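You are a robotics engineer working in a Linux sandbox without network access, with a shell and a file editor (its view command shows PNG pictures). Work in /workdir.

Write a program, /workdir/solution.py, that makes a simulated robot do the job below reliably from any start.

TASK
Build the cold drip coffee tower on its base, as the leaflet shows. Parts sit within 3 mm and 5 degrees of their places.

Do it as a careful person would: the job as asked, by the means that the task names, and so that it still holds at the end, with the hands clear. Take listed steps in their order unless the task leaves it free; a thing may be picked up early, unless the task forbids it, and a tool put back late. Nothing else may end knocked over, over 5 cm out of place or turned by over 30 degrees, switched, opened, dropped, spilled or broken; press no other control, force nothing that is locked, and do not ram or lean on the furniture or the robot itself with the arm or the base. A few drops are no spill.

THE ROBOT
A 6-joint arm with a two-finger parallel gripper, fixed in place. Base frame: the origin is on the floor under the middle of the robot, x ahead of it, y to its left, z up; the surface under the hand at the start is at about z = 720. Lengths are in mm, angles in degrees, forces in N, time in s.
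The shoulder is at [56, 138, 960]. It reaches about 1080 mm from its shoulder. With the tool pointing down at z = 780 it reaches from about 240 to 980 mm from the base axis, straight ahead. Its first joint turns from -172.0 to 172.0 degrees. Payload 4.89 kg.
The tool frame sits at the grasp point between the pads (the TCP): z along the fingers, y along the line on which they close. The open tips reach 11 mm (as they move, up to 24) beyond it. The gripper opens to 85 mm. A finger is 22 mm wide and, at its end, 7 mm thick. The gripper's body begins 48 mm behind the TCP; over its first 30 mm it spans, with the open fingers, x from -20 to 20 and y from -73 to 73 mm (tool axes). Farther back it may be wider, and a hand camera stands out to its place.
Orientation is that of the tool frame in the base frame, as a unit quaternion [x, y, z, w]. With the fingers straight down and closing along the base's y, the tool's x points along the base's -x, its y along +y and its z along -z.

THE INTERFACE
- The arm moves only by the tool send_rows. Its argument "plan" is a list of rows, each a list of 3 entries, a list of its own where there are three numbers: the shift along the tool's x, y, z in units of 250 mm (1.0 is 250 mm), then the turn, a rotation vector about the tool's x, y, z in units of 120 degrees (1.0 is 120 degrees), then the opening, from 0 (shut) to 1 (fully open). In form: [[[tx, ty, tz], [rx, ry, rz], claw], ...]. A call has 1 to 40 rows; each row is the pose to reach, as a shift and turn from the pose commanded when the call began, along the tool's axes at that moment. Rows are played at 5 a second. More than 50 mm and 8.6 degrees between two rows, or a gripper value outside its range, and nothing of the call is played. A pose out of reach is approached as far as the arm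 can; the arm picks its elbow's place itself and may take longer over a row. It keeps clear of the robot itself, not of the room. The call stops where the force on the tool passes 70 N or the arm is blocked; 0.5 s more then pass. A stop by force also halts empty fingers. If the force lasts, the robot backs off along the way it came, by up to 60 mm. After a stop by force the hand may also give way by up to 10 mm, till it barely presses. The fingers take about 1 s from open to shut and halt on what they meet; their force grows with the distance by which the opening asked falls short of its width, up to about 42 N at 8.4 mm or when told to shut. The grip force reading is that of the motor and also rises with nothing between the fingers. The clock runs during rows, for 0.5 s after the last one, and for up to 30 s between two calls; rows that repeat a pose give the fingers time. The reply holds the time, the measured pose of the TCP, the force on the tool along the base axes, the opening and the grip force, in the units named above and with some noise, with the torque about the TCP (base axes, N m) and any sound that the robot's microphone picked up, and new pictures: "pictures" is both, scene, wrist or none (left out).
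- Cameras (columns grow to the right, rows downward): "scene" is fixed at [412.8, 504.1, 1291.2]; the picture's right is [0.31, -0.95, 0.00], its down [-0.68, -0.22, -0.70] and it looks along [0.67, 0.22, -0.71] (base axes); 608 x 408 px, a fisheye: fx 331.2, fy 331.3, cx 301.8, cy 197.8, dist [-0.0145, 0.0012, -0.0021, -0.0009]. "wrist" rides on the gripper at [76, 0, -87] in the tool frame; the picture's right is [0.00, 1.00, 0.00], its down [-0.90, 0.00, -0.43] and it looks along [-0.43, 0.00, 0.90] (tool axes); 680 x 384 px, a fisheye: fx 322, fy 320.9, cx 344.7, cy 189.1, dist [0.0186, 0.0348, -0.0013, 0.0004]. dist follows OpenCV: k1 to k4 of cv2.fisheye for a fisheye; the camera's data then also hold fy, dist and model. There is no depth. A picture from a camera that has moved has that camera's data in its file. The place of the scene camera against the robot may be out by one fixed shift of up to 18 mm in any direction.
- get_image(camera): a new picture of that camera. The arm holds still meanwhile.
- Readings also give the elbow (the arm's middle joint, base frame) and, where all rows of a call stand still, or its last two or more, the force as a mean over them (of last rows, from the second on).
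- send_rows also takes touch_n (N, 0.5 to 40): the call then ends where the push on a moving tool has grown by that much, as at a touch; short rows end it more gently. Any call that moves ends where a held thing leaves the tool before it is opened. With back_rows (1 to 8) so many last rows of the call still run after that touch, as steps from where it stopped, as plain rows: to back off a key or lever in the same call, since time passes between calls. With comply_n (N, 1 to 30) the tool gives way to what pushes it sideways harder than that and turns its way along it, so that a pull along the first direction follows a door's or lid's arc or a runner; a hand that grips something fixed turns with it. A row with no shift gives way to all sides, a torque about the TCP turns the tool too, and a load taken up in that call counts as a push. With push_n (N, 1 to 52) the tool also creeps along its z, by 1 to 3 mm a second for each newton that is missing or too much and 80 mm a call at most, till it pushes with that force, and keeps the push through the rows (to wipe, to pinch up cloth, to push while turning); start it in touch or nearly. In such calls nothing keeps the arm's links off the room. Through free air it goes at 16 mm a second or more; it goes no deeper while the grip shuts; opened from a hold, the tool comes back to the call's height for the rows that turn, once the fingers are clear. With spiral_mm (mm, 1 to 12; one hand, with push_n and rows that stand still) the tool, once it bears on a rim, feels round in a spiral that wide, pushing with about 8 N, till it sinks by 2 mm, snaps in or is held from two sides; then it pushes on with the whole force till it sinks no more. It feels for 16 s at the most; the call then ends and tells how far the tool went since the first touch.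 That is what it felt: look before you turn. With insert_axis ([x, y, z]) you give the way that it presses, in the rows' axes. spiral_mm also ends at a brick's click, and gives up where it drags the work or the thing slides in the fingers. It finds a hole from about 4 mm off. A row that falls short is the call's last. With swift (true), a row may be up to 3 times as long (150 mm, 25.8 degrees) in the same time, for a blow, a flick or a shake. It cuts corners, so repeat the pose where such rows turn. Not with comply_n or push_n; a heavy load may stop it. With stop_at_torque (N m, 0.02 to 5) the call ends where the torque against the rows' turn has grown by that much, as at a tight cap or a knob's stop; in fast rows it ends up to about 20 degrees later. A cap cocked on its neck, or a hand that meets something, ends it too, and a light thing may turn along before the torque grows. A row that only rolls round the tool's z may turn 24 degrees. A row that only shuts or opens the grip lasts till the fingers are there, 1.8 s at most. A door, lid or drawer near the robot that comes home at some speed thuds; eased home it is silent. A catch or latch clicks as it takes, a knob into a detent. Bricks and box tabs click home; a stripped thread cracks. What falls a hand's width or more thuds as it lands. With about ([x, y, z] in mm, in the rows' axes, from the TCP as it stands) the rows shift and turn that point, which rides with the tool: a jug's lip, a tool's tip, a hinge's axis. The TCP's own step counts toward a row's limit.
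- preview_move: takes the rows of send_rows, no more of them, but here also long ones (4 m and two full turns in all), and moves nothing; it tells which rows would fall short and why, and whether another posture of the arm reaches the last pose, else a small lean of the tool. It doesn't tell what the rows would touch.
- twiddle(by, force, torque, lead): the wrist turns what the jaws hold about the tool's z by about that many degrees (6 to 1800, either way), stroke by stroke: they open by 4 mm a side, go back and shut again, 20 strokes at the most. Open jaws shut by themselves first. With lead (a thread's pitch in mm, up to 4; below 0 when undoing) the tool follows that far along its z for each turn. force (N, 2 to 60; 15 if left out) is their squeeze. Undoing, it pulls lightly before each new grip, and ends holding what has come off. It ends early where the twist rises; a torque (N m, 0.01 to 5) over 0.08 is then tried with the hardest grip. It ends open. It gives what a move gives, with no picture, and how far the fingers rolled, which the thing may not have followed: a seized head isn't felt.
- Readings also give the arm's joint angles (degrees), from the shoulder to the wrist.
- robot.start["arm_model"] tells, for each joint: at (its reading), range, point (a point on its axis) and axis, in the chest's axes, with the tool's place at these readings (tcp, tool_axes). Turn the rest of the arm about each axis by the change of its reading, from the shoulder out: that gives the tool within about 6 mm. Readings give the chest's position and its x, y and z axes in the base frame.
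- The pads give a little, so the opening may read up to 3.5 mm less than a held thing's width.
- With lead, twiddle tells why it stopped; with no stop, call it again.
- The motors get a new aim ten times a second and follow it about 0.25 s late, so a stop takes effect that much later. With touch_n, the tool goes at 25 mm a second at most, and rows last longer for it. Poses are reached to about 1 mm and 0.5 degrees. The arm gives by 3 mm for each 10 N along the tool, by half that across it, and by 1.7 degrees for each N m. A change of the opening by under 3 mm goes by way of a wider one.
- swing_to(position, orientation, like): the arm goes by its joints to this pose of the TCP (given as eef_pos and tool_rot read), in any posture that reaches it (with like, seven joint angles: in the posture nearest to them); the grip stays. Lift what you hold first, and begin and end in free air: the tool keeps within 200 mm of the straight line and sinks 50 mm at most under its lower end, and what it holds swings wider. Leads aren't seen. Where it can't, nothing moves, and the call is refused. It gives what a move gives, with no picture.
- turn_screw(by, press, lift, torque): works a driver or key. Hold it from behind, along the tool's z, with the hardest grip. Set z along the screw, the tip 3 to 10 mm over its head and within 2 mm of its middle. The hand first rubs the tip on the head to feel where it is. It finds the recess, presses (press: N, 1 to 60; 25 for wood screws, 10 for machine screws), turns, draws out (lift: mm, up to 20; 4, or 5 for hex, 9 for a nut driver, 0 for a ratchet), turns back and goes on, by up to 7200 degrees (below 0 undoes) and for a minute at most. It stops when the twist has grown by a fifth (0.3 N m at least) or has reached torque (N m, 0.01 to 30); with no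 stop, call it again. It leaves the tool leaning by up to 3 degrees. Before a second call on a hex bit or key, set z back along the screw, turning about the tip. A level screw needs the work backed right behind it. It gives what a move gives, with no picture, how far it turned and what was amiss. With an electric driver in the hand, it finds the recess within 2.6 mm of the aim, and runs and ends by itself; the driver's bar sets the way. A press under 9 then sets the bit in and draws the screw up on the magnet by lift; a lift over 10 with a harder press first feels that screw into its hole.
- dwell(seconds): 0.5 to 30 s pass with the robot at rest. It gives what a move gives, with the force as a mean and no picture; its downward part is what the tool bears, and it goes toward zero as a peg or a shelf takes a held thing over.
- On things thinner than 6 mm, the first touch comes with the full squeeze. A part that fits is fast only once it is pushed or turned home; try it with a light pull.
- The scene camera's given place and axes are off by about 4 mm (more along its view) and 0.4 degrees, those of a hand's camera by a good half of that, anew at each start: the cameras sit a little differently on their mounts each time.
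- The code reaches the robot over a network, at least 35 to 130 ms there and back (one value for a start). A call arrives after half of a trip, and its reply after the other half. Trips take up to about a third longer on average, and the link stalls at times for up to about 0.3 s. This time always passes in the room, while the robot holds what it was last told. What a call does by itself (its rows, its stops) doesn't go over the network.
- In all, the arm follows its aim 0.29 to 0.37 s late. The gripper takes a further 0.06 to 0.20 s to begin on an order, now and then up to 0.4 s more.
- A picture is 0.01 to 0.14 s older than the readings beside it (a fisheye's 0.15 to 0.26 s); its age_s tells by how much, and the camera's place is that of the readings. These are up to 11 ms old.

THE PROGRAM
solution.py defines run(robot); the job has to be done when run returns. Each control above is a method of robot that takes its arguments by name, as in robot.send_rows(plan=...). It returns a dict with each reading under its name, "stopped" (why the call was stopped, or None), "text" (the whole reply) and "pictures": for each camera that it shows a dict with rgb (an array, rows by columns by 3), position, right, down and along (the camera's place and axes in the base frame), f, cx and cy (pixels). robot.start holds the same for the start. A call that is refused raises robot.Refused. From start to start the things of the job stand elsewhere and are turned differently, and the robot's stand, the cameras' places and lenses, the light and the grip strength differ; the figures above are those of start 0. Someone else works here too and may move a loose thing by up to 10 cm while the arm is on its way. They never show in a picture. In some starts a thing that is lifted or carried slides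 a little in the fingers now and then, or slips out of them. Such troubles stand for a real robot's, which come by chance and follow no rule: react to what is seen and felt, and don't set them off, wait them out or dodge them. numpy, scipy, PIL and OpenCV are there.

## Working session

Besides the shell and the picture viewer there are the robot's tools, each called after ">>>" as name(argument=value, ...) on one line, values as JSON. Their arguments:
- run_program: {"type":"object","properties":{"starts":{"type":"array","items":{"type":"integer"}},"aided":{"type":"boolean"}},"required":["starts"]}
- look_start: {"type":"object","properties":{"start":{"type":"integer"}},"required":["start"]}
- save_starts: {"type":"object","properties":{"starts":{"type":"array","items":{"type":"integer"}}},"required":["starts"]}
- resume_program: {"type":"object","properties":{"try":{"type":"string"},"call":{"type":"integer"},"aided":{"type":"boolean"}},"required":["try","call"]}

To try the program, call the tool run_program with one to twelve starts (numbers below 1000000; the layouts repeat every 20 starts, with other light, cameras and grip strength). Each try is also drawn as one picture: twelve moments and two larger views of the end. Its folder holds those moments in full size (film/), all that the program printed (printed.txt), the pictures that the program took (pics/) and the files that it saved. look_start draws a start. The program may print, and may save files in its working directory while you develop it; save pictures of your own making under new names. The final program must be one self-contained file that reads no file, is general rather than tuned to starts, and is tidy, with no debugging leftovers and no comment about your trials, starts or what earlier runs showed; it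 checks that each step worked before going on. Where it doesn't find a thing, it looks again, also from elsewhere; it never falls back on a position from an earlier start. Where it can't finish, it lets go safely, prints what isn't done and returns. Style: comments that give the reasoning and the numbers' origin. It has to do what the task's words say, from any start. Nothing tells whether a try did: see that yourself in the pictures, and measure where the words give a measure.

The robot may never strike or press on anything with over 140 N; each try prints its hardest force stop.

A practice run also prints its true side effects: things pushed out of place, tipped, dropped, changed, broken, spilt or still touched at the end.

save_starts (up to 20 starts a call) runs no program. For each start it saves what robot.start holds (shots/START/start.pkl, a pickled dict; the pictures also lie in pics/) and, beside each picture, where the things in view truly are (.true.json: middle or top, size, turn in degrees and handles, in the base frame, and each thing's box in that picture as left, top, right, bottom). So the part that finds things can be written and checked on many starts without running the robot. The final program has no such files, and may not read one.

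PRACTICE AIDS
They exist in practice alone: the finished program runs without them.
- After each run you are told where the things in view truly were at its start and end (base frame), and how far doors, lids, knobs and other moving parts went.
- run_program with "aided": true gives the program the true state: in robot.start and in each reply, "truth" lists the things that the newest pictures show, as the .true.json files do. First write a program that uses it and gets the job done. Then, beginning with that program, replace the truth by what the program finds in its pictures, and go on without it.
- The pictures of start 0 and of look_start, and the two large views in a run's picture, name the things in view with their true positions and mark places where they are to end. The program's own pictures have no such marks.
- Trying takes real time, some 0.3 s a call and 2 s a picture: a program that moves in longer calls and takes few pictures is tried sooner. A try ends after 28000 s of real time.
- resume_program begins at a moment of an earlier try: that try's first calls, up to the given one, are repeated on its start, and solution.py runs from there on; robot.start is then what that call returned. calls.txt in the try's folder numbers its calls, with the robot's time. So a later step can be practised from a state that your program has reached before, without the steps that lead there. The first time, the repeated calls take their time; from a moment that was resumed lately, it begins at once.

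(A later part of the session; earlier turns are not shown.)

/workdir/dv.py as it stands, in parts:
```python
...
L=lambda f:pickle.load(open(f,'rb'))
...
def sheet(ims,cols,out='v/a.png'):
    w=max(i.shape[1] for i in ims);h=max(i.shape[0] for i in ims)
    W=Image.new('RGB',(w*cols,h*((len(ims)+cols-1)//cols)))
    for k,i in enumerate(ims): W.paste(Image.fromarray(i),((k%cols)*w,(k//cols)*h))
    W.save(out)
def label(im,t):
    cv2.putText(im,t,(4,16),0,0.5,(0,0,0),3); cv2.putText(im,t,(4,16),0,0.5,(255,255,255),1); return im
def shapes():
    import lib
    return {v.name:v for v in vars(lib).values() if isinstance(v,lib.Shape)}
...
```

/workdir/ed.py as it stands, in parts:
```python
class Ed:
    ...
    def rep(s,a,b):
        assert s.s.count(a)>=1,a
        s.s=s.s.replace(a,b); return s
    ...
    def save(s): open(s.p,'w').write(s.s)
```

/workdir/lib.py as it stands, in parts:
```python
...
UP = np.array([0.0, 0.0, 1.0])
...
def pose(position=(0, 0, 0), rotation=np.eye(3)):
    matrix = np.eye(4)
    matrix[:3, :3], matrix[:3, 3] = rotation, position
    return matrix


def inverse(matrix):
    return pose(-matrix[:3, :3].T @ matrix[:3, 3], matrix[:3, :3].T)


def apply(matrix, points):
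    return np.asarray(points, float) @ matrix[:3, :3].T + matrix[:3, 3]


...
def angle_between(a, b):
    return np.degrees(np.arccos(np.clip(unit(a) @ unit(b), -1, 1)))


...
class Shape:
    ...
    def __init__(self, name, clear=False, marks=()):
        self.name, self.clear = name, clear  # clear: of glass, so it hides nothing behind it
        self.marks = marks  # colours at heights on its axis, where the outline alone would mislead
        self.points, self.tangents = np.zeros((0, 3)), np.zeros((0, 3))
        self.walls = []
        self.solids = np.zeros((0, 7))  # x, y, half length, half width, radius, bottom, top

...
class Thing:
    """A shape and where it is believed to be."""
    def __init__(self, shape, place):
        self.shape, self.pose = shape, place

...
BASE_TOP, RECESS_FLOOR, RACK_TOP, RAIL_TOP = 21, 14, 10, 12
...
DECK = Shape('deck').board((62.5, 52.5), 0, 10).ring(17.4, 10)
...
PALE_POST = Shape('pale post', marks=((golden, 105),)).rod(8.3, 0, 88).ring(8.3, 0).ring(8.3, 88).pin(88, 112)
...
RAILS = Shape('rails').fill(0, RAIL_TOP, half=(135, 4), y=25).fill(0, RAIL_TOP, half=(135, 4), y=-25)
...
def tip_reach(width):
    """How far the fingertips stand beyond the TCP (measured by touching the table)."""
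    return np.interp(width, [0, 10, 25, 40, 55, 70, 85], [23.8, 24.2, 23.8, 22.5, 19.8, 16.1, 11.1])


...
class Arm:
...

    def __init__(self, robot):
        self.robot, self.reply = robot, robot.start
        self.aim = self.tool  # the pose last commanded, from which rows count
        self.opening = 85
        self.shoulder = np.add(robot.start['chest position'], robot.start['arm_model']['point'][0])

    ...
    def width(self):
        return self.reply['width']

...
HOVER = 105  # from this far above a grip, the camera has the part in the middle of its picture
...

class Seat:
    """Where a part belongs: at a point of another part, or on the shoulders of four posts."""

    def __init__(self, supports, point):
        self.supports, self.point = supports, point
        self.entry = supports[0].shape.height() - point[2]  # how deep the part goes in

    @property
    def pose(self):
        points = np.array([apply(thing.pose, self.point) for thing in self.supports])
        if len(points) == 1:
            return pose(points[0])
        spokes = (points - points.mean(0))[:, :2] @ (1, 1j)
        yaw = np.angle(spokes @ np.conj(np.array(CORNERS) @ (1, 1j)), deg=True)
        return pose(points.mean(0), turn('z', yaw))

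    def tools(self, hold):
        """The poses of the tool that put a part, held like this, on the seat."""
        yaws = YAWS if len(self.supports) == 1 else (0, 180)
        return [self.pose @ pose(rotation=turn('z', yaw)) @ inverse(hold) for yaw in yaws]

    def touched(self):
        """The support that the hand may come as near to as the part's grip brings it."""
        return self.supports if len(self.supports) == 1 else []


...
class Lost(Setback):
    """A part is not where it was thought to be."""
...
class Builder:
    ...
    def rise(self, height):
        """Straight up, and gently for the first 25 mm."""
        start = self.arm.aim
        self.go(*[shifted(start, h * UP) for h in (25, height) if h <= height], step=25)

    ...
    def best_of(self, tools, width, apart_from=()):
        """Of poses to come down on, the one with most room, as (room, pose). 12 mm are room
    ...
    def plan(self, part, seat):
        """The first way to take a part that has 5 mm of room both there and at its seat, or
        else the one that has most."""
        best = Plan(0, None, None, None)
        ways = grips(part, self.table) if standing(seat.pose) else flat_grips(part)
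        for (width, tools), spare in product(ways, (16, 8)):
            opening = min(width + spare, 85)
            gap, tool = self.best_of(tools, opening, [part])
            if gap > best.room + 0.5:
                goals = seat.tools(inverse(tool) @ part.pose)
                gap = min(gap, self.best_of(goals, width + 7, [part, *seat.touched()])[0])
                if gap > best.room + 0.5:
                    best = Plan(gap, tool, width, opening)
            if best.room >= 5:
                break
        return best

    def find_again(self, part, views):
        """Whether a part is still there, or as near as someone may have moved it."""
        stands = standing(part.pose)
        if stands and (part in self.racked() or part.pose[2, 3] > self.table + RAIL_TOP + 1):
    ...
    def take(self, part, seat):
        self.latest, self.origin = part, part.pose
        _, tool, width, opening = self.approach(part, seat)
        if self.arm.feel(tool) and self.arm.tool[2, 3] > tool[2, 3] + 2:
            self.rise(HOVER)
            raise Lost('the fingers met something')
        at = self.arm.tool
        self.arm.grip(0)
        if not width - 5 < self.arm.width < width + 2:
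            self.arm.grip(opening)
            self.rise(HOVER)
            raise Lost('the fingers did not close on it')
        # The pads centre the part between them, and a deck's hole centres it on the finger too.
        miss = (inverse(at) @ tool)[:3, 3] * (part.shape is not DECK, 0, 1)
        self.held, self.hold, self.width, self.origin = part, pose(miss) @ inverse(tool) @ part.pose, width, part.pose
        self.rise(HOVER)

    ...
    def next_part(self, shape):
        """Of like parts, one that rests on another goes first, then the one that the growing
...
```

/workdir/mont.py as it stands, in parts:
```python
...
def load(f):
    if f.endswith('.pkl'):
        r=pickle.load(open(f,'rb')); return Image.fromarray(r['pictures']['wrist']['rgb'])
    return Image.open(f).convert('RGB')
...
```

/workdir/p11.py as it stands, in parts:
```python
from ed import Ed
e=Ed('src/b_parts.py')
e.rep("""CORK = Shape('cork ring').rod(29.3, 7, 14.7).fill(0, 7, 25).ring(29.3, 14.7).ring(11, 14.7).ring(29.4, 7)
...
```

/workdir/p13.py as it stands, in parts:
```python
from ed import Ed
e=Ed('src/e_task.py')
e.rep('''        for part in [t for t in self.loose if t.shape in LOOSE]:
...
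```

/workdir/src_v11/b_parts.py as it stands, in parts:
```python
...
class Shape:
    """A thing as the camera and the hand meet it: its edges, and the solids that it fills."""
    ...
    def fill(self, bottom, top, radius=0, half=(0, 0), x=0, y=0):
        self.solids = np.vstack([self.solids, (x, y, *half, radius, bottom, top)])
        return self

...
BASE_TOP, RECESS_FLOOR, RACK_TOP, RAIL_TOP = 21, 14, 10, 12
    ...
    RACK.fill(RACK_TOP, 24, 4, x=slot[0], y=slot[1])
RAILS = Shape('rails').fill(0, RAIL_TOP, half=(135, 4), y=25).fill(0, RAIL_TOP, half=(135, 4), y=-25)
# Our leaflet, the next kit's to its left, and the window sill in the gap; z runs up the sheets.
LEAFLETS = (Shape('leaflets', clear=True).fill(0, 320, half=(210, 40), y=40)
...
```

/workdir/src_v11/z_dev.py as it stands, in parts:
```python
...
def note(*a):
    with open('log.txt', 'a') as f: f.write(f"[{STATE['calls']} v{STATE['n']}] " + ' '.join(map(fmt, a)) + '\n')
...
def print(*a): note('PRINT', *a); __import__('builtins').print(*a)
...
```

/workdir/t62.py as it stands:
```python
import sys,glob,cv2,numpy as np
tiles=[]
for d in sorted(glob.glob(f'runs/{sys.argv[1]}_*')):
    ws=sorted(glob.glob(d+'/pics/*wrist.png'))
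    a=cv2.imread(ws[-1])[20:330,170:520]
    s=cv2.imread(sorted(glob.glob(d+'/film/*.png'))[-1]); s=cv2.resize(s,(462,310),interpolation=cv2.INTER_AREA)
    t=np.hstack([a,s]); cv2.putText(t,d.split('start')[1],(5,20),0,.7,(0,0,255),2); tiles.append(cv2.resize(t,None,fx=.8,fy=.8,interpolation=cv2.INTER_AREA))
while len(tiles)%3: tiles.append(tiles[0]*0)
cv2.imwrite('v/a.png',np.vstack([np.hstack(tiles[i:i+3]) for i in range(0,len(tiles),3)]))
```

>>> run_program(starts=[266,267,288,282,273,276,278,279,281,283,269,284])

```text
start 266: the program ran to its end; ended at 881 s after 516 calls; force stops 0; side effects: none; picture: runs/035_start266/film.png
truly, at the start (base frame, mm): tower base middle [442.0, 223.0, 737.0], turned 44.0 degrees; pale post middle [318.0, 508.0, 786.0], turned -59.0 degrees; pale post middle [390.0, 490.0, 786.0], turned -59.0 degrees; pale post middle [408.0, 561.0, 786.0], turned -59.0 degrees; pale post middle [479.0, 543.0, 786.0], turned -59.0 degrees; holed deck middle [652.0, 522.0, 737.0], turned -45.0 degrees; dark post middle [345.0, 463.0, 786.0], turned -59.0 degrees; dark post middle [363.0, 534.0, 786.0], turned -59.0 degrees; dark post middle [434.0, 516.0, 786.0], turned -59.0 degrees; dark post middle [453.0, 587.0, 786.0], turned -59.0 degrees; holed deck middle [762.0, 412.0, 737.0], turned -45.0 degrees; catch glass middle [701.0, 291.0, 753.0], turned 93.0 degrees; cork ring middle [626.0, 191.0, 727.0], turned -17.0 degrees; coffee chamber middle [570.0, 113.0, 758.0], turned 49.0 degrees; drip spreader middle [581.0, 722.0, 740.0], turned 145.0 degrees; water reservoir middle [598.0, 351.0, 757.0], turned 0.0 degrees
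truly, at the end (base frame, mm): tower base middle [442.0, 223.0, 737.0], turned 44.0 degrees; pale post middle [434.0, 159.0, 797.0], turned -135.0 degrees; pale post middle [506.0, 228.0, 797.0], turned -120.0 degrees; pale post middle [378.0, 217.0, 797.0], turned -120.0 degrees; holed deck middle [443.0, 223.0, 834.0], turned -136.0 degrees; dark post middle [451.0, 286.0, 895.0], turned -90.0 degrees; dark post middle [434.0, 159.0, 895.0], turned -105.0 degrees; dark post middle [378.0, 217.0, 895.0], turned -90.0 degrees; dark post middle [506.0, 228.0, 895.0], turned -90.0 degrees; holed deck middle [442.0, 223.0, 944.0], turned -136.0 degrees; catch glass middle [443.0, 223.0, 767.0], turned 94.0 degrees; coffee chamber middle [443.0, 223.0, 863.0], turned 64.0 degrees; drip spreader middle [443.0, 223.0, 894.0], turned 116.0 degrees; water reservoir middle [443.0, 222.0, 974.0], turned 0.0 degrees; drip valve middle [442.0, 222.0, 966.0], turned 68.0 degrees; walnut lid middle [442.0, 223.0, 1019.0], turned 32.0 degrees
The tower is built.

start 267: the program ran to its end; ended at 1661 s after 869 calls; force stops 0; side effects: none; picture: runs/035_start267/film.png
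truly, at the start (base frame, mm): tower base middle [536.0, 287.0, 737.0], turned -41.0 degrees; pale post middle [220.0, 356.0, 786.0], turned -35.0 degrees; pale post middle [292.0, 369.0, 786.0], turned -35.0 degrees; pale post middle [279.0, 441.0, 786.0], turned -35.0 degrees; pale post middle [351.0, 454.0, 786.0], turned -35.0 degrees; holed deck middle [533.0, 489.0, 737.0], turned -44.0 degrees; dark post middle [263.0, 326.0, 786.0], turned -35.0 degrees; dark post middle [249.0, 399.0, 786.0], turned -35.0 degrees; dark post middle [322.0, 412.0, 786.0], turned -35.0 degrees; dark post middle [309.0, 484.0, 786.0], turned -35.0 degrees; holed deck middle [645.0, 380.0, 737.0], turned -44.0 degrees; catch glass middle [701.0, 62.0, 753.0], turned -17.0 degrees; cork ring middle [741.0, 279.0, 727.0], turned -152.0 degrees; coffee chamber middle [463.0, 134.0, 758.0], turned -2.0 degrees; drip spreader middle [338.0, 197.0, 740.0], turned 132.0 degrees; water reservoir middle [634.0, 140.0, 757.0], turned 30.0 degrees
truly, at the end (base frame, mm): tower base middle [536.0, 287.0, 737.0], turned -41.0 degrees; pale post middle [547.0, 224.0, 797.0], turned -29.0 degrees; pale post middle [472.0, 290.0, 797.0], turned -30.0 degrees; pale post middle [525.0, 351.0, 797.0], turned -30.0 degrees; pale post middle [600.0, 284.0, 797.0], turned -30.0 degrees; holed deck middle [536.0, 287.0, 834.0], turned 138.0 degrees; dark post middle [471.0, 290.0, 896.0], turned -60.0 degrees; dark post middle [547.0, 224.0, 895.0], turned -63.0 degrees; dark post middle [524.0, 351.0, 896.0], turned -45.0 degrees; dark post middle [600.0, 284.0, 895.0], turned -75.0 degrees; holed deck middle [645.0, 380.0, 737.0], turned -44.0 degrees; catch glass middle [538.0, 288.0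, 767.0], turned -2.0 degrees; cork ring middle [538.0, 289.0, 801.0], turned -152.0 degrees; coffee chamber middle [535.0, 287.0, 863.0], turned 13.0 degrees; drip spreader middle [536.0, 287.0, 894.0], turned 133.0 degrees; water reservoir middle [634.0, 140.0, 757.0], turned 30.0 degrees
deck: it slipped out of the fingers; trying again
deck: the fingers met something; trying again
deck: the fingers met something; trying again
deck: the fingers met something; trying again
deck: the fingers met something; trying again
deck: the fingers met something; trying again
deck: the fingers met something; trying again
deck: the fingers met something; trying again
deck: the fingers met something; trying again
deck: the fingers met something; trying again
deck: the fingers met something; trying again
deck: the fingers met something; trying again
deck: the fingers met something; trying again
deck: the fingers met something; trying again
Stopped: the deck could not be fitted. Not fitted: upper deck, reservoir, valve, lid.

start 288: the program ran to its end; ended at 1051 s after 593 calls; force stops 0; side effects: none; picture: runs/035_start288/film.png
truly, at the start (base frame, mm): tower base middle [420.0, 309.0, 737.0], turned -51.0 degrees; pale post middle [227.0, 390.0, 786.0], turned -29.0 degrees; pale post middle [298.0, 410.0, 786.0], turned -29.0 degrees; pale post middle [278.0, 481.0, 786.0], turned -29.0 degrees; pale post middle [349.0, 501.0, 786.0], turned -29.0 degrees; holed deck middle [511.0, 451.0, 737.0], turned -45.0 degrees; dark post middle [272.0, 365.0, 786.0], turned -29.0 degrees; dark post middle [252.0, 436.0, 786.0], turned -29.0 degrees; dark post middle [323.0, 455.0, 786.0], turned -29.0 degrees; dark post middle [303.0, 526.0, 786.0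], turned -29.0 degrees; holed deck middle [621.0, 341.0, 737.0], turned -45.0 degrees; catch glass middle [530.0, 215.0, 753.0], turned 77.0 degrees; cork ring middle [651.0, 168.0, 727.0], turned -98.0 degrees; coffee chamber middle [319.0, 146.0, 758.0], turned 116.0 degrees; drip spreader middle [253.0, 263.0, 740.0], turned 147.0 degrees; water reservoir middle [490.0, 102.0, 757.0], turned -120.0 degrees
truly, at the end (base frame, mm): tower base middle [420.0, 309.0, 737.0], turned -51.0 degrees; pale post middle [357.0, 323.0, 797.0], turned -15.0 degrees; pale post middle [420.0, 373.0, 797.0], turned -15.0 degrees; holed deck middle [420.0, 309.0, 834.0], turned 128.0 degrees; dark post middle [420.0, 373.0, 895.0], turned -45.0 degrees; dark post middle [420.0, 245.0, 895.0], turned -60.0 degrees; dark post middle [482.0, 295.0, 895.0], turned -60.0 degrees; dark post middle [358.0, 322.0, 895.0], turned -45.0 degrees; holed deck middle [420.0, 308.0, 944.0], turned 129.0 degrees; catch glass middle [421.0, 310.0, 767.0], turned 125.0 degrees; coffee chamber middle [420.0, 309.0, 863.0], turned -125.0 degrees; drip spreader middle [419.0, 309.0, 894.0], turned 147.0 degrees; water reservoir middle [420.0, 309.0, 974.0], turned -94.0 degrees; drip valve middle [419.0, 309.0, 966.0], turned 109.0 degrees; walnut lid middle [420.0, 309.0, 1019.0], turned -18.0 degrees; shelf rest middle [566.0, 396.0, 726.0], turned -45.0 degrees
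catch glass: it slipped out of the fingers; trying again
The tower is built.

start 282: the program ran to its end; ended at 945 s after 547 calls; force stops 0; side effects: none; picture: runs/035_start282/film.png
truly, at the start (base frame, mm): tower base middle [532.0, 341.0, 737.0], turned -63.0 degrees; pale post middle [317.0, 450.0, 786.0], turned -46.0 degrees; pale post middle [390.0, 449.0, 786.0], turned -46.0 degrees; pale post middle [392.0, 523.0, 786.0], turned -46.0 degrees; pale post middle [465.0, 521.0, 786.0], turned -46.0 degrees; holed deck middle [617.0, 486.0, 737.0], turned -45.0 degrees; dark post middle [353.0, 413.0, 786.0], turned -46.0 degrees; dark post middle [354.0, 486.0, 786.0], turned -46.0 degrees; dark post middle [428.0, 485.0, 786.0], turned -46.0 degrees; dark post middle [429.0, 559.0, 786.0], turned -46.0 degrees; holed deck middle [727.0, 376.0, 737.0], turned -45.0 degrees; catch glass middle [392.0, 279.0, 753.0], turned -171.0 degrees; cork ring middle [469.0, 182.0, 727.0], turned -128.0 degrees; coffee chamber middle [296.0, 205.0, 758.0], turned -100.0 degrees; drip spreader middle [583.0, 202.0, 740.0], turned 136.0 degrees; water reservoir middle [768.0, 224.0, 757.0], turned 51.0 degrees
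truly, at the end (base frame, mm): tower base middle [532.0, 341.0, 737.0], turned -63.0 degrees; pale post middle [474.0, 368.0, 797.0], turned -16.0 degrees; pale post middle [546.0, 404.0, 797.0], turned -105.0 degrees; holed deck middle [533.0, 342.0, 834.0], turned -64.0 degrees; dark post middle [474.0, 369.0, 895.0], turned -60.0 degrees; dark post middle [545.0, 404.0, 895.0], turned -61.0 degrees; dark post middle [590.0, 314.0, 895.0], turned -75.0 degrees; holed deck middle [532.0, 341.0, 944.0], turned 116.0 degrees; catch glass middle [532.0, 341.0, 767.0], turned -156.0 degrees; coffee chamber middle [532.0, 342.0, 863.0], turned -10.0 degrees; water reservoir middle [532.0, 341.0, 974.0], turned 80.0 degrees; drip valve middle [532.0, 341.0, 966.0], turned 109.0 degrees; walnut lid middle [532.0, 341.0, 1019.0], turned -156.0 degrees; shelf rest middle [672.0, 431.0, 726.0], turned -45.0 degrees
The tower is built.

start 273: the program ran to its end; ended at 944 s after 563 calls; force stops 0; side effects: none; picture: runs/035_start273/film.png
truly, at the start (base frame, mm): tower base middle [489.0, 274.0, 737.0], turned -47.0 degrees; pale post middle [185.0, 371.0, 786.0], turned -60.0 degrees; pale post middle [256.0, 352.0, 786.0], turned -60.0 degrees; pale post middle [275.0, 423.0, 786.0], turned -60.0 degrees; pale post middle [346.0, 404.0, 786.0], turned -60.0 degrees; holed deck middle [546.0, 416.0, 737.0], turned -45.0 degrees; dark post middle [211.0, 326.0, 786.0], turned -60.0 degrees; dark post middle [230.0, 397.0, 786.0], turned -60.0 degrees; dark post middle [301.0, 378.0, 786.0], turned -60.0 degrees; dark post middle [320.0, 449.0, 786.0], turned -60.0 degrees; holed deck middle [656.0, 305.0, 737.0], turned -45.0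 degrees; catch glass middle [483.0, 76.0, 753.0], turned 164.0 degrees; cork ring middle [558.0, 29.0, 727.0], turned -136.0 degrees; coffee chamber middle [375.0, 220.0, 758.0], turned 126.0 degrees; drip spreader middle [424.0, 137.0, 740.0], turned 14.0 degrees; water reservoir middle [733.0, 208.0, 757.0], turned -158.0 degrees
truly, at the end (base frame, mm): tower base middle [489.0, 274.0, 737.0], turned -47.0 degrees; pale post middle [493.0, 210.0, 797.0], turned -135.0 degrees; pale post middle [425.0, 283.0, 797.0], turned -120.0 degrees; pale post middle [552.0, 265.0, 797.0], turned -120.0 degrees; holed deck middle [489.0, 273.0, 834.0], turned -47.0 degrees; dark post middle [493.0, 209.0, 895.0], turned 0.0 degrees; dark post middle [424.0, 283.0, 895.0], turned -90.0 degrees; dark post middle [483.0, 338.0, 895.0], turned -75.0 degrees; dark post middle [552.0, 264.0, 895.0], turned -90.0 degrees; holed deck middle [488.0, 273.0, 944.0], turned 133.0 degrees; catch glass middle [489.0, 273.0, 767.0], turned -166.0 degrees; coffee chamber middle [488.0, 272.0, 863.0], turned 127.0 degrees; drip spreader middle [487.0, 272.0, 894.0], turned 29.0 degrees; water reservoir middle [488.0, 273.0, 974.0], turned -143.0 degrees; drip valve middle [488.0, 273.0, 966.0], turned 116.0 degrees; walnut lid middle [488.0, 274.0, 1019.0], turned -164.0 degrees
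The tower is built.

start 276: the program ran to its end; ended at 1001 s after 589 calls; force stops 0; side effects: none; picture: runs/035_start276/film.png
truly, at the start (base frame, mm): tower base middle [720.0, 321.0, 737.0], turned -48.0 degrees; pale post middle [452.0, 342.0, 786.0], turned -41.0 degrees; pale post middle [526.0, 348.0, 786.0], turned -41.0 degrees; pale post middle [520.0, 421.0, 786.0], turned -41.0 degrees; pale post middle [593.0, 427.0, 786.0], turned -41.0 degrees; holed deck middle [779.0, 458.0, 737.0], turned -45.0 degrees; dark post middle [492.0, 308.0, 786.0], turned -41.0 degrees; dark post middle [486.0, 381.0, 786.0], turned -41.0 degrees; dark post middle [559.0, 387.0, 786.0], turned -41.0 degrees; dark post middle [554.0, 461.0, 786.0], turned -41.0 degrees; holed deck middle [890.0, 348.0, 737.0], turned -45.0 degrees; catch glass middle [712.0, 83.0, 753.0], turned -37.0 degrees; cork ring middle [824.0, 12.0, 727.0], turned 115.0 degrees; coffee chamber middle [667.0, 165.0, 758.0], turned -137.0 degrees; drip spreader middle [604.0, 268.0, 740.0], turned -25.0 degrees; water reservoir middle [982.0, 206.0, 757.0], turned 9.0 degrees
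truly, at the end (base frame, mm): tower base middle [720.0, 321.0, 737.0], turned -48.0 degrees; pale post middle [724.0, 257.0, 797.0], turned -30.0 degrees; pale post middle [657.0, 332.0, 797.0], turned -30.0 degrees; pale post middle [783.0, 311.0, 797.0], turned -30.0 degrees; holed deck middle [721.0, 322.0, 834.0], turned -48.0 degrees; dark post middle [716.0, 386.0, 895.0], turned -42.0 degrees; dark post middle [724.0, 257.0, 895.0], turned -60.0 degrees; dark post middle [783.0, 312.0, 895.0], turned -45.0 degrees; dark post middle [657.0, 333.0, 895.0], turned -60.0 degrees; holed deck middle [720.0, 322.0, 944.0], turned 132.0 degrees; catch glass middle [720.0, 321.0, 767.0], turned -19.0 degrees; cork ring middle [720.0, 322.0, 801.0], turned 145.0 degrees; coffee chamber middle [720.0, 321.0, 863.0], turned -122.0 degrees; drip spreader middle [720.0, 322.0, 894.0], turned -24.0 degrees; water reservoir middle [720.0, 322.0, 974.0], turned 25.0 degrees; drip valve middle [720.0, 322.0, 966.0], turned -58.0 degrees
valve: it slipped out of the fingers; trying again
The tower is built.

start 278: the program ran to its end; ended at 948 s after 559 calls; force stops 0; side effects: none; picture: runs/035_start278/film.png
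truly, at the start (base frame, mm): tower base middle [629.0, 247.0, 737.0], turned -45.0 degrees; pale post middle [410.0, 369.0, 786.0], turned -41.0 degrees; pale post middle [483.0, 374.0, 786.0], turned -41.0 degrees; pale post middle [479.0, 447.0, 786.0], turned -41.0 degrees; pale post middle [552.0, 452.0, 786.0], turned -41.0 degrees; holed deck middle [687.0, 384.0, 737.0], turned -42.0 degrees; dark post middle [449.0, 335.0, 786.0], turned -41.0 degrees; dark post middle [444.0, 408.0, 786.0], turned -41.0 degrees; dark post middle [518.0, 413.0, 786.0], turned -41.0 degrees; dark post middle [513.0, 486.0, 786.0], turned -41.0 degrees; holed deck middle [803.0, 280.0, 737.0], turned -42.0 degrees; catch glass middle [911.0, 172.0, 753.0], turned -62.0 degrees; cork ring middle [596.0, 35.0, 727.0], turned -159.0 degrees; coffee chamber middle [422.0, 125.0, 758.0], turned -83.0 degrees; drip spreader middle [555.0, 336.0, 740.0], turned -50.0 degrees; water reservoir middle [690.0, 89.0, 757.0], turned -113.0 degrees
truly, at the end (base frame, mm): tower base middle [629.0, 247.0, 737.0], turned -45.0 degrees; pale post middle [622.0, 311.0, 797.0], turned -30.0 degrees; pale post middle [565.0, 255.0, 797.0], turned -30.0 degrees; holed deck middle [629.0, 247.0, 834.0], turned -45.0 degrees; dark post middle [566.0, 255.0, 895.0], turned -45.0 degrees; dark post middle [693.0, 241.0, 896.0], turned -60.0 degrees; dark post middle [621.0, 311.0, 895.0], turned -60.0 degrees; holed deck middle [629.0, 249.0, 944.0], turned -45.0 degrees; catch glass middle [629.0, 247.0, 767.0], turned -47.0 degrees; coffee chamber middle [629.0, 246.0, 863.0], turned -68.0 degrees; water reservoir middle [629.0, 248.0, 974.0], turned -98.0 degrees; drip valve middle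 [629.0, 248.0, 967.0], turned 93.0 degrees; walnut lid middle [629.0, 248.0, 1020.0], turned 73.0 degrees; shelf rest middle [745.0, 332.0, 726.0], turned -42.0 degrees
The tower is built.

start 279: the program ran to its end; ended at 977 s after 570 calls; force stops 0; side effects: none; picture: runs/035_start279/film.png
truly, at the start (base frame, mm): tower base middle [636.0, 227.0, 737.0], turned 20.0 degrees; pale post middle [417.0, 406.0, 786.0], turned -37.0 degrees; pale post middle [490.0, 417.0, 786.0], turned -37.0 degrees; pale post middle [479.0, 490.0, 786.0], turned -37.0 degrees; pale post middle [552.0, 501.0, 786.0], turned -37.0 degrees; holed deck middle [687.0, 416.0, 737.0], turned -45.0 degrees; dark post middle [459.0, 376.0, 786.0], turned -37.0 degrees; dark post middle [448.0, 448.0, 786.0], turned -37.0 degrees; dark post middle [521.0, 459.0, 786.0], turned -37.0 degrees; dark post middle [510.0, 532.0, 786.0], turned -37.0 degrees; holed deck middle [798.0, 305.0, 737.0], turned -45.0 degrees; catch glass middle [714.0, 39.0, 753.0], turned -23.0 degrees; cork ring middle [555.0, 10.0, 727.0], turned 37.0 degrees; coffee chamber middle [486.0, 126.0, 758.0], turned -48.0 degrees; drip spreader middle [433.0, 279.0, 740.0], turned -56.0 degrees; water reservoir middle [898.0, 176.0, 757.0], turned 124.0 degrees
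truly, at the end (base frame, mm): tower base middle [636.0, 227.0, 737.0], turned 20.0 degrees; pale post middle [575.0, 248.0, 797.0], turned -30.0 degrees; pale post middle [602.0, 173.0, 797.0], turned -30.0 degrees; pale post middle [669.0, 282.0, 797.0], turned -30.0 degrees; holed deck middle [636.0, 227.0, 834.0], turned -160.0 degrees; dark post middle [575.0, 248.0, 895.0], turned -45.0 degrees; dark post middle [696.0, 207.0, 895.0], turned -77.0 degrees; dark post middle [669.0, 282.0, 895.0], turned -59.0 degrees; dark post middle [602.0, 173.0, 895.0], turned -75.0 degrees; holed deck middle [636.0, 227.0, 944.0], turned -160.0 degrees; catch glass middle [635.0, 227.0, 767.0], turned 6.0 degrees; coffee chamber middle [635.0, 227.0, 863.0], turned -33.0 degrees; drip spreader middle [635.0, 227.0, 894.0], turned -57.0 degrees; water reservoir middle [636.0, 226.0, 974.0], turned 139.0 degrees; drip valve middle [635.0, 226.0, 966.0], turned 116.0 degrees; walnut lid middle [636.0, 226.0, 1019.0], turned 28.0 degrees
The tower is built.

start 281: the program ran to its end; ended at 946 s after 529 calls; force stops 0; side effects: none; picture: runs/035_start281/film.png
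truly, at the start (base frame, mm): tower base middle [541.0, 278.0, 737.0], turned -42.0 degrees; pale post middle [275.0, 303.0, 786.0], turned -50.0 degrees; pale post middle [348.0, 296.0, 786.0], turned -50.0 degrees; pale post middle [355.0, 369.0, 786.0], turned -50.0 degrees; pale post middle [429.0, 362.0, 786.0], turned -50.0 degrees; holed deck middle [617.0, 416.0, 737.0], turned -45.0 degrees; dark post middle [308.0, 263.0, 786.0], turned -50.0 degrees; dark post middle [315.0, 336.0, 786.0], turned -50.0 degrees; dark post middle [388.0, 329.0, 786.0], turned -50.0 degrees; dark post middle [395.0, 402.0, 786.0], turned -50.0 degrees; holed deck middle [727.0, 305.0, 737.0], turned -45.0 degrees; catch glass middle [552.0, 91.0, 753.0], turned 47.0 degrees; cork ring middle [658.0, 45.0, 727.0], turned 125.0 degrees; coffee chamber middle [489.0, 141.0, 758.0], turned 24.0 degrees; drip spreader middle [294.0, 412.0, 740.0], turned 144.0 degrees; water reservoir middle [623.0, 178.0, 757.0], turned 128.0 degrees
truly, at the end (base frame, mm): tower base middle [541.0, 278.0, 737.0], turned -42.0 degrees; pale post middle [551.0, 215.0, 797.0], turned -30.0 degrees; pale post middle [531.0, 342.0, 797.0], turned -15.0 degrees; pale post middle [477.0, 283.0, 797.0], turned -30.0 degrees; holed deck middle [542.0, 279.0, 834.0], turned 138.0 degrees; dark post middle [477.0, 283.0, 895.0], turned -61.0 degrees; dark post middle [551.0, 215.0, 896.0], turned -75.0 degrees; dark post middle [605.0, 275.0, 896.0], turned -60.0 degrees; dark post middle [531.0, 342.0, 895.0], turned -60.0 degrees; holed deck middle [541.0, 278.0, 944.0], turned 137.0 degrees; catch glass middle [542.0, 279.0, 767.0], turned 62.0 degrees; coffee chamber middle [542.0, 278.0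, 863.0], turned 39.0 degrees; drip spreader middle [541.0, 278.0, 894.0], turned 114.0 degrees; water reservoir middle [541.0, 278.0, 974.0], turned 38.0 degrees; drip valve middle [541.0, 278.0, 967.0], turned 94.0 degrees; walnut lid middle [541.0, 278.0, 1020.0], turned -103.0 degrees
The tower is built.

start 283: the program ran to its end; ended at 958 s after 548 calls; force stops 0; side effects: none; picture: runs/035_start283/film.png
truly, at the start (base frame, mm): tower base middle [645.0, 252.0, 737.0], turned -38.0 degrees; pale post middle [436.0, 331.0, 786.0], turned -45.0 degrees; pale post middle [509.0, 331.0, 786.0], turned -45.0 degrees; pale post middle [509.0, 404.0, 786.0], turned -45.0 degrees; pale post middle [583.0, 404.0, 786.0], turned -45.0 degrees; holed deck middle [723.0, 380.0, 737.0], turned -45.0 degrees; dark post middle [472.0, 294.0, 786.0], turned -45.0 degrees; dark post middle [472.0, 368.0, 786.0], turned -45.0 degrees; dark post middle [546.0, 368.0, 786.0], turned -45.0 degrees; dark post middle [546.0, 441.0, 786.0], turned -45.0 degrees; holed deck middle [833.0, 270.0, 737.0], turned -45.0 degrees; catch glass middle [711.0, -74.0, 753.0], turned -163.0 degrees; cork ring middle [791.0, 166.0, 727.0], turned 136.0 degrees; coffee chamber middle [549.0, 135.0, 758.0], turned 122.0 degrees; drip spreader middle [426.0, 409.0, 740.0], turned 133.0 degrees; water reservoir middle [687.0, 102.0, 757.0], turned 137.0 degrees
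truly, at the end (base frame, mm): tower base middle [645.0, 252.0, 737.0], turned -38.0 degrees; pale post middle [630.0, 314.0, 797.0], turned -30.0 degrees; pale post middle [581.0, 251.0, 797.0], turned -29.0 degrees; holed deck middle [645.0, 252.0, 834.0], turned 142.0 degrees; dark post middle [630.0, 314.0, 895.0], turned -45.0 degrees; dark post middle [710.0, 252.0, 896.0], turned -59.0 degrees; dark post middle [581.0, 250.0, 896.0], turned -63.0 degrees; holed deck middle [645.0, 252.0, 944.0], turned 142.0 degrees; catch glass middle [645.0, 252.0, 767.0], turned -133.0 degrees; coffee chamber middle [645.0, 252.0, 863.0], turned 137.0 degrees; drip spreader middle [645.0, 252.0, 894.0], turned 148.0 degrees; water reservoir middle [645.0, 251.0, 974.0], turned 167.0 degrees; drip valve middle [645.0, 252.0, 966.0], turned -131.0 degrees; walnut lid middle [646.0, 252.0, 1020.0], turned -153.0 degrees; shelf rest middle [778.0, 325.0, 726.0], turned -45.0 degrees; peg board middle [529.0, 387.0, 736.0], turned -45.0 degrees
The tower is built.

start 269: the program ran to its end; ended at 1171 s after 624 calls; force stops 0; side effects: none; picture: runs/035_start269/film.png
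truly, at the start (base frame, mm): tower base middle [577.0, 294.0, 737.0], turned 43.0 degrees; pale post middle [339.0, 460.0, 786.0], turned -42.0 degrees; pale post middle [412.0, 464.0, 786.0], turned -42.0 degrees; pale post middle [408.0, 537.0, 786.0], turned -42.0 degrees; pale post middle [482.0, 541.0, 786.0], turned -42.0 degrees; holed deck middle [617.0, 486.0, 737.0], turned -45.0 degrees; dark post middle [377.0, 425.0, 786.0], turned -42.0 degrees; dark post middle [373.0, 499.0, 786.0], turned -42.0 degrees; dark post middle [447.0, 502.0, 786.0], turned -42.0 degrees; dark post middle [443.0, 576.0, 786.0], turned -42.0 degrees; holed deck middle [727.0, 376.0, 737.0], turned -45.0 degrees; catch glass middle [595.0, 47.0, 753.0], turned -17.0 degrees; cork ring middle [710.0, 113.0, 727.0], turned -25.0 degrees; coffee chamber middle [411.0, 212.0, 758.0], turned 87.0 degrees; drip spreader middle [423.0, 362.0, 740.0], turned 170.0 degrees; water reservoir middle [683.0, 218.0, 757.0], turned 53.0 degrees
truly, at the end (base frame, mm): tower base middle [577.0, 294.0, 737.0], turned 43.0 degrees; pale post middle [641.0, 300.0, 797.0], turned -58.0 degrees; pale post middle [513.0, 289.0, 797.0], turned -30.0 degrees; pale post middle [567.0, 231.0, 797.0], turned -45.0 degrees; pale post middle [586.0, 358.0, 797.0], turned -30.0 degrees; holed deck middle [578.0, 295.0, 834.0], turned -137.0 degrees; dark post middle [641.0, 299.0, 895.0], turned -60.0 degrees; dark post middle [567.0, 231.0, 895.0], turned -75.0 degrees; dark post middle [585.0, 358.0, 895.0], turned -60.0 degrees; dark post middle [512.0, 290.0, 895.0], turned -75.0 degrees; holed deck middle [577.0, 294.0, 944.0], turned 43.0 degrees; catch glass middle [576.0, 294.0, 767.0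], turned 13.0 degrees; cork ring middle [576.0, 294.0, 801.0], turned 5.0 degrees; coffee chamber middle [577.0, 294.0, 863.0], turned 87.0 degrees; drip spreader middle [577.0, 294.0, 894.0], turned -175.0 degrees; water reservoir middle [577.0, 294.0, 974.0], turned 66.0 degrees
pale post: it slipped out of the fingers; trying again
lid: it slipped out of the fingers; trying again
The tower is built.

start 284: the program ran to its end; ended at 914 s after 550 calls; force stops 0; side effects: none; picture: runs/035_start284/film.png
truly, at the start (base frame, mm): tower base middle [558.0, 256.0, 737.0], turned -36.0 degrees; pale post middle [283.0, 430.0, 786.0], turned -42.0 degrees; pale post middle [356.0, 434.0, 786.0], turned -42.0 degrees; pale post middle [352.0, 508.0, 786.0], turned -42.0 degrees; pale post middle [425.0, 512.0, 786.0], turned -42.0 degrees; holed deck middle [571.0, 458.0, 737.0], turned -46.0 degrees; dark post middle [321.0, 395.0, 786.0], turned -42.0 degrees; dark post middle [317.0, 469.0, 786.0], turned -42.0 degrees; dark post middle [391.0, 473.0, 786.0], turned -42.0 degrees; dark post middle [387.0, 546.0, 786.0], turned -42.0 degrees; holed deck middle [679.0, 346.0, 737.0], turned -46.0 degrees; catch glass middle [421.0, 315.0, 753.0], turned -74.0 degrees; cork ring middle [663.0, 173.0, 727.0], turned -47.0 degrees; coffee chamber middle [587.0, 92.0, 758.0], turned -169.0 degrees; drip spreader middle [449.0, 420.0, 740.0], turned -42.0 degrees; water reservoir middle [772.0, 206.0, 757.0], turned 82.0 degrees
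truly, at the end (base frame, mm): tower base middle [558.0, 256.0, 737.0], turned -36.0 degrees; pale post middle [542.0, 317.0, 797.0], turned -29.0 degrees; pale post middle [495.0, 253.0, 797.0], turned -30.0 degrees; pale post middle [623.0, 258.0, 797.0], turned -30.0 degrees; holed deck middle [558.0, 255.0, 834.0], turned 143.0 degrees; dark post middle [495.0, 252.0, 896.0], turned -75.0 degrees; dark post middle [623.0, 258.0, 895.0], turned -75.0 degrees; dark post middle [542.0, 318.0, 895.0], turned -75.0 degrees; holed deck middle [559.0, 256.0, 944.0], turned 143.0 degrees; coffee chamber middle [558.0, 256.0, 863.0], turned -154.0 degrees; water reservoir middle [558.0, 255.0, 974.0], turned 97.0 degrees; drip valve middle [558.0, 255.0, 966.0], turned 94.0 degrees; walnut lid middle [558.0, 256.0, 1019.0], turned 161.0 degrees; shelf rest middle [625.0, 402.0, 726.0], turned -46.0 degrees
The tower is built.
```

```bash
cd /workdir; grep -n "def __init__(self, robot)" -A8 src/e_task.py; python3 - <<'E'
from ed import Ed
e=Ed('src/e_task.py')
e.rep("""            self.rise(HOVER)
            raise Lost('the fingers met something')
""","""            self.blocked.append(tool)
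            self.rise(HOVER)
            raise Lost('the fingers met something')
""")
e.rep("""        else the one that has most.\"\"\"
""","""        else the one that has most. One that was blocked is only tried again when no other is left.\"\"\"
""")
e.rep("""            opening = min(width + spare, 85)
            gap, tool = self.best_of(tools, opening, [part])
""","""            opening = min(width + spare, 85)
            tools = [tool for tool in tools if not any(same_grip(tool, other) for other in self.blocked)]
            if not tools:
                continue
            gap, tool = self.best_of(tools, opening, [part])
""")
e.rep("""            if best.room >= 5:
                break
        return best
""","""            if best.room >= 5:
                break
        if best.tool is None and self.blocked:
            self.blocked = []
            return self.plan(part, seat)
        return best
""")
e.rep("""class Seat:""",'''def same_grip(one, other):
    """Whether two poses of the tool put the fingertips in one place, to half a finger's width."""
    tips = [apply(tool, (0, 0, tip_reach(40))) for tool in (one, other)]
    return np.linalg.norm(tips[0] - tips[1]) < 11 and not 10 < angle_between(one[:3, 1], other[:3, 1]) < 170


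class Seat:''')
e.rep("""    def __init__(self, robot):
""","""    def __init__(self, robot):
        self.blocked = []  # grips that the fingers could not get down to
""")
e.save()
E
./build.sh final; cat > t76.py <<'E'
from dv import *
from lib import *
S=shapes()
class R: pass
for d,k,sh in (('runs/033_start247',13,DECK),('runs/013_start64',13,DECK),('runs/033_start255',6,DECK),('runs/033_start256',6,DECK),('runs/033_start247',2,PALE_POST)):
    st=L(f'{d}/state{k:02d}.pkl'); r=R(); r.start=L(f'shots/{int(d.split("start")[1])%20}/start.pkl'); b=Builder(r); b.table=st['table']
    for n in ('fixtures','loose','built'): setattr(b,n,[Thing(S[a],p) for a,p in st[n]])
    b.base=b.built[0]; row=[t for t in b.fixtures if t.shape is RAILS][0].pose
    seat=Seat(b.built[-4:],(0,0,88 if k==6 else 100)) if sh is DECK else Seat([b.base],(50,40,BASE_TOP)); part=b.next_part(sh); out=d[5:]+f' at {apply(inverse(row),part.pose[:3,3])[0]:.0f}'
    for _ in range(4):
        p=b.plan(part,seat); off=row[:3,:3].T@(p.tool[:3,3]-part.pose[:3,3])
        out+=f" | {off[:2].round()} o{p.opening:.0f} p{angle_between(p.tool[:3,2],-UP):2.0f} r{p.room:4.1f}"; b.blocked.append(p.tool)
    print(out,flush=True)
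P=sorted(glob.glob('runs/035_start267/pics/*_wrist.png'),key=lambda f:int(f.split('/')[-1].split('_')[0]))[-8:]
import json
P.sort(key=lambda f:json.load(open(f[:-3]+'json'))['position'][2])
sheet([np.array(Image.open(f).convert('RGB')) for f in P[:2]],2)
E
timeout 40 python3 t76.py
```

```text
252:    def __init__(self, robot):
253-        self.arm, self.camera = Arm(robot), Camera(robot.start)
254-        self.table = 720.0  # as the task gives it, until the fingers have felt it
255-        self.base = self.rack = self.socket = self.rails = None
256-        self.fixtures, self.loose, self.built, self.first_views = [], [], [], []
257-        self.held = self.hold = self.width = None  # the part in the hand, its pose and its width there
258-        self.latest = self.origin = None  # the part that the hand last went for, and where that was
259-        self.knocks = 0
260-
033_start247 at 78 | [38.  2.] o65 p 8 r 6.0 | [-38.   2.] o65 p 8 r 5.8 | [ 4. 33.] o47 p16 r 3.9 | [38.  2.] o65 p 8 r 6.0
013_start64 at 78 | [38.  2.] o65 p 8 r 6.2 | [-38.   2.] o65 p 8 r 5.0 | [ 6. 33.] o47 p26 r 3.2 | [38.  2.] o65 p 8 r 6.2
033_start255 at 78 | [-38.  -0.] o65 p 0 r 9.9 | [38. -2.] o65 p 8 r 9.6 | [ -8. -33.] o47 p38 r 3.8 | [-6. 33.] o47 p26 r 1.6
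033_start256 at -78 | [-38.   0.] o65 p 0 r 9.9 | [38. -0.] o65 p 0 r 9.9 | [ 0. 33.] o47 p 0 r 4.8 | [  8. -33.] o47 p38 r 2.6
033_start247 at -185 | [0. 0.] o33 p 0 r14.6 | [0. 0.] o33 p 0 r14.6 | [0. 0.] o33 p 0 r 6.2 | [0. 0.] o33 p 0 r 6.2
```

View /workdir/v/a.png

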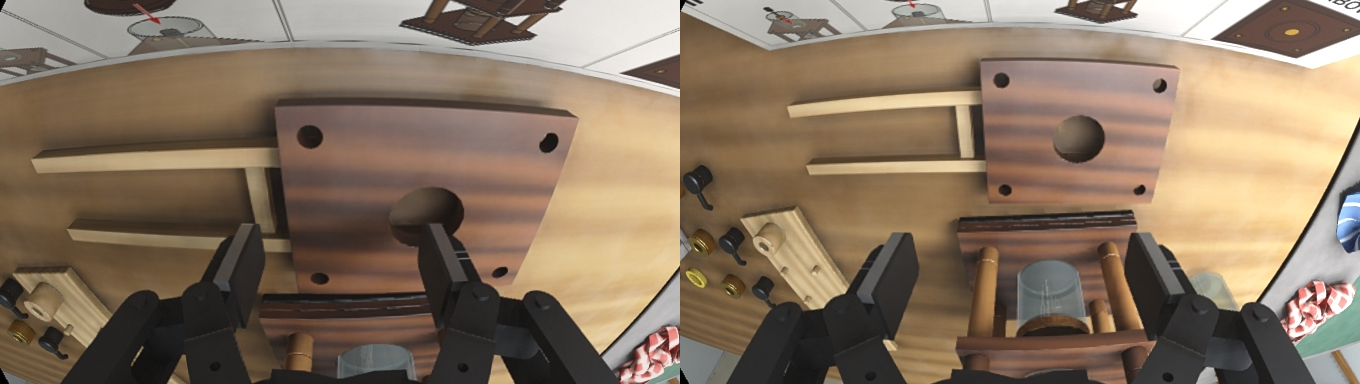

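```bash
cd /workdir && python3 - <<'E'
from ed import Ed
e=Ed('src/b_parts.py')
e.rep("""RAILS = Shape('rails').fill(0, RAIL_TOP, half=(135, 4), y=25).fill(0, RAIL_TOP, half=(135, 4), y=-25)
""","""RAILS = (Shape('rails').fill(0, RAIL_TOP, half=(135, 4), y=25).fill(0, RAIL_TOP, half=(135, 4), y=-25)
         .fill(0, RAIL_TOP, half=(4, 25)))  # the crossbar between the decks
""")
e.save()
E
./build.sh final; cp solution.py final_f.py; awk 'length>120' solution.py | wc -l; grep -c "DEV\|note(" solution.py; timeout 30 python3 t76.py; stat -c '%w %y %n' runs/029_start*/solution.py runs/029_start*/film.png runs/030*/solution.py runs/030*/film.png runs/035*/film.png | awk '{print substr($2,1,8),substr($5,1,8),$7}'
```

```text
0
0
033_start247 at 78 | [38.  2.] o65 p 8 r 6.0 | [ 4. 33.] o47 p16 r 3.9 | [-38.   2.] o57 p 8 r 0.5 | [38.  2.] o65 p 8 r 6.0
013_start64 at 78 | [38.  2.] o65 p 8 r 6.2 | [ 6. 33.] o47 p26 r 3.2 | [38.  2.] o65 p 8 r 6.2 | [ 6. 33.] o47 p26 r 3.2
033_start255 at 78 | [38. -2.] o65 p 8 r 9.6 | [ -8. -33.] o47 p38 r 3.8 | [-6. 33.] o47 p26 r 1.6 | [38. -2.] o65 p 8 r 9.6
033_start256 at -78 | [-38.   0.] o65 p 0 r 9.9 | [ 0. 33.] o47 p 0 r 4.8 | [  8. -33.] o47 p38 r 2.6 | [-38.   0.] o65 p 0 r 9.9
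033_start247 at -185 | [0. 0.] o33 p 0 r14.6 | [0. 0.] o33 p 0 r14.6 | [0. 0.] o33 p 0 r 6.2 | [0. 0.] o33 p 0 r 6.2
15:02:25 15:02:25 runs/029_start131/solution.py
15:02:25 15:02:25 runs/029_start134/solution.py
15:02:24 15:02:24 runs/029_start142/solution.py
15:02:24 15:02:24 runs/029_start228/solution.py
15:18:25 00:00:00 runs/029_start131/film.png
15:16:47 00:00:00 runs/029_start134/film.png
15:18:29 00:00:00 runs/029_start142/film.png
15:19:03 00:00:00 runs/029_start228/film.png
15:20:15 15:20:15 runs/030_start148/solution.py
15:21:34 00:00:00 runs/030_start148/film.png
17:32:16 00:00:00 runs/035_start266/film.png
17:42:32 00:00:00 runs/035_start267/film.png
17:37:45 00:00:00 runs/035_start269/film.png
17:34:01 00:00:00 runs/035_start273/film.png
17:34:40 00:00:00 runs/035_start276/film.png
17:34:27 00:00:00 runs/035_start278/film.png
17:34:31 00:00:00 runs/035_start279/film.png
17:33:20 00:00:00 runs/035_start281/film.png
17:33:26 00:00:00 runs/035_start282/film.png
17:33:31 00:00:00 runs/035_start283/film.png
17:33:19 00:00:00 runs/035_start284/film.png
17:35:12 00:00:00 runs/035_start288/film.png
```

```bash
cd /workdir && python3 t62.py 035 && cp v/a.png v/b.png && python3 - <<'E'
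from dv import *
import json
P=sorted(glob.glob('runs/035_start269/pics/*_wrist.png'),key=lambda f:int(f.split('/')[-1].split('_')[0]))[-5:-2]
a=Image.open('v/b.png').convert('RGB'); W=Image.new('RGB',(2040,a.height+384)); W.paste(a,(0,0))
for k,f in enumerate(P): W.paste(Image.fromarray(label(np.array(Image.open(f).convert('RGB')),'269 before lid')),(680*k,a.height))
W.save('v/b.png')
E
```

```text
(no output)
```

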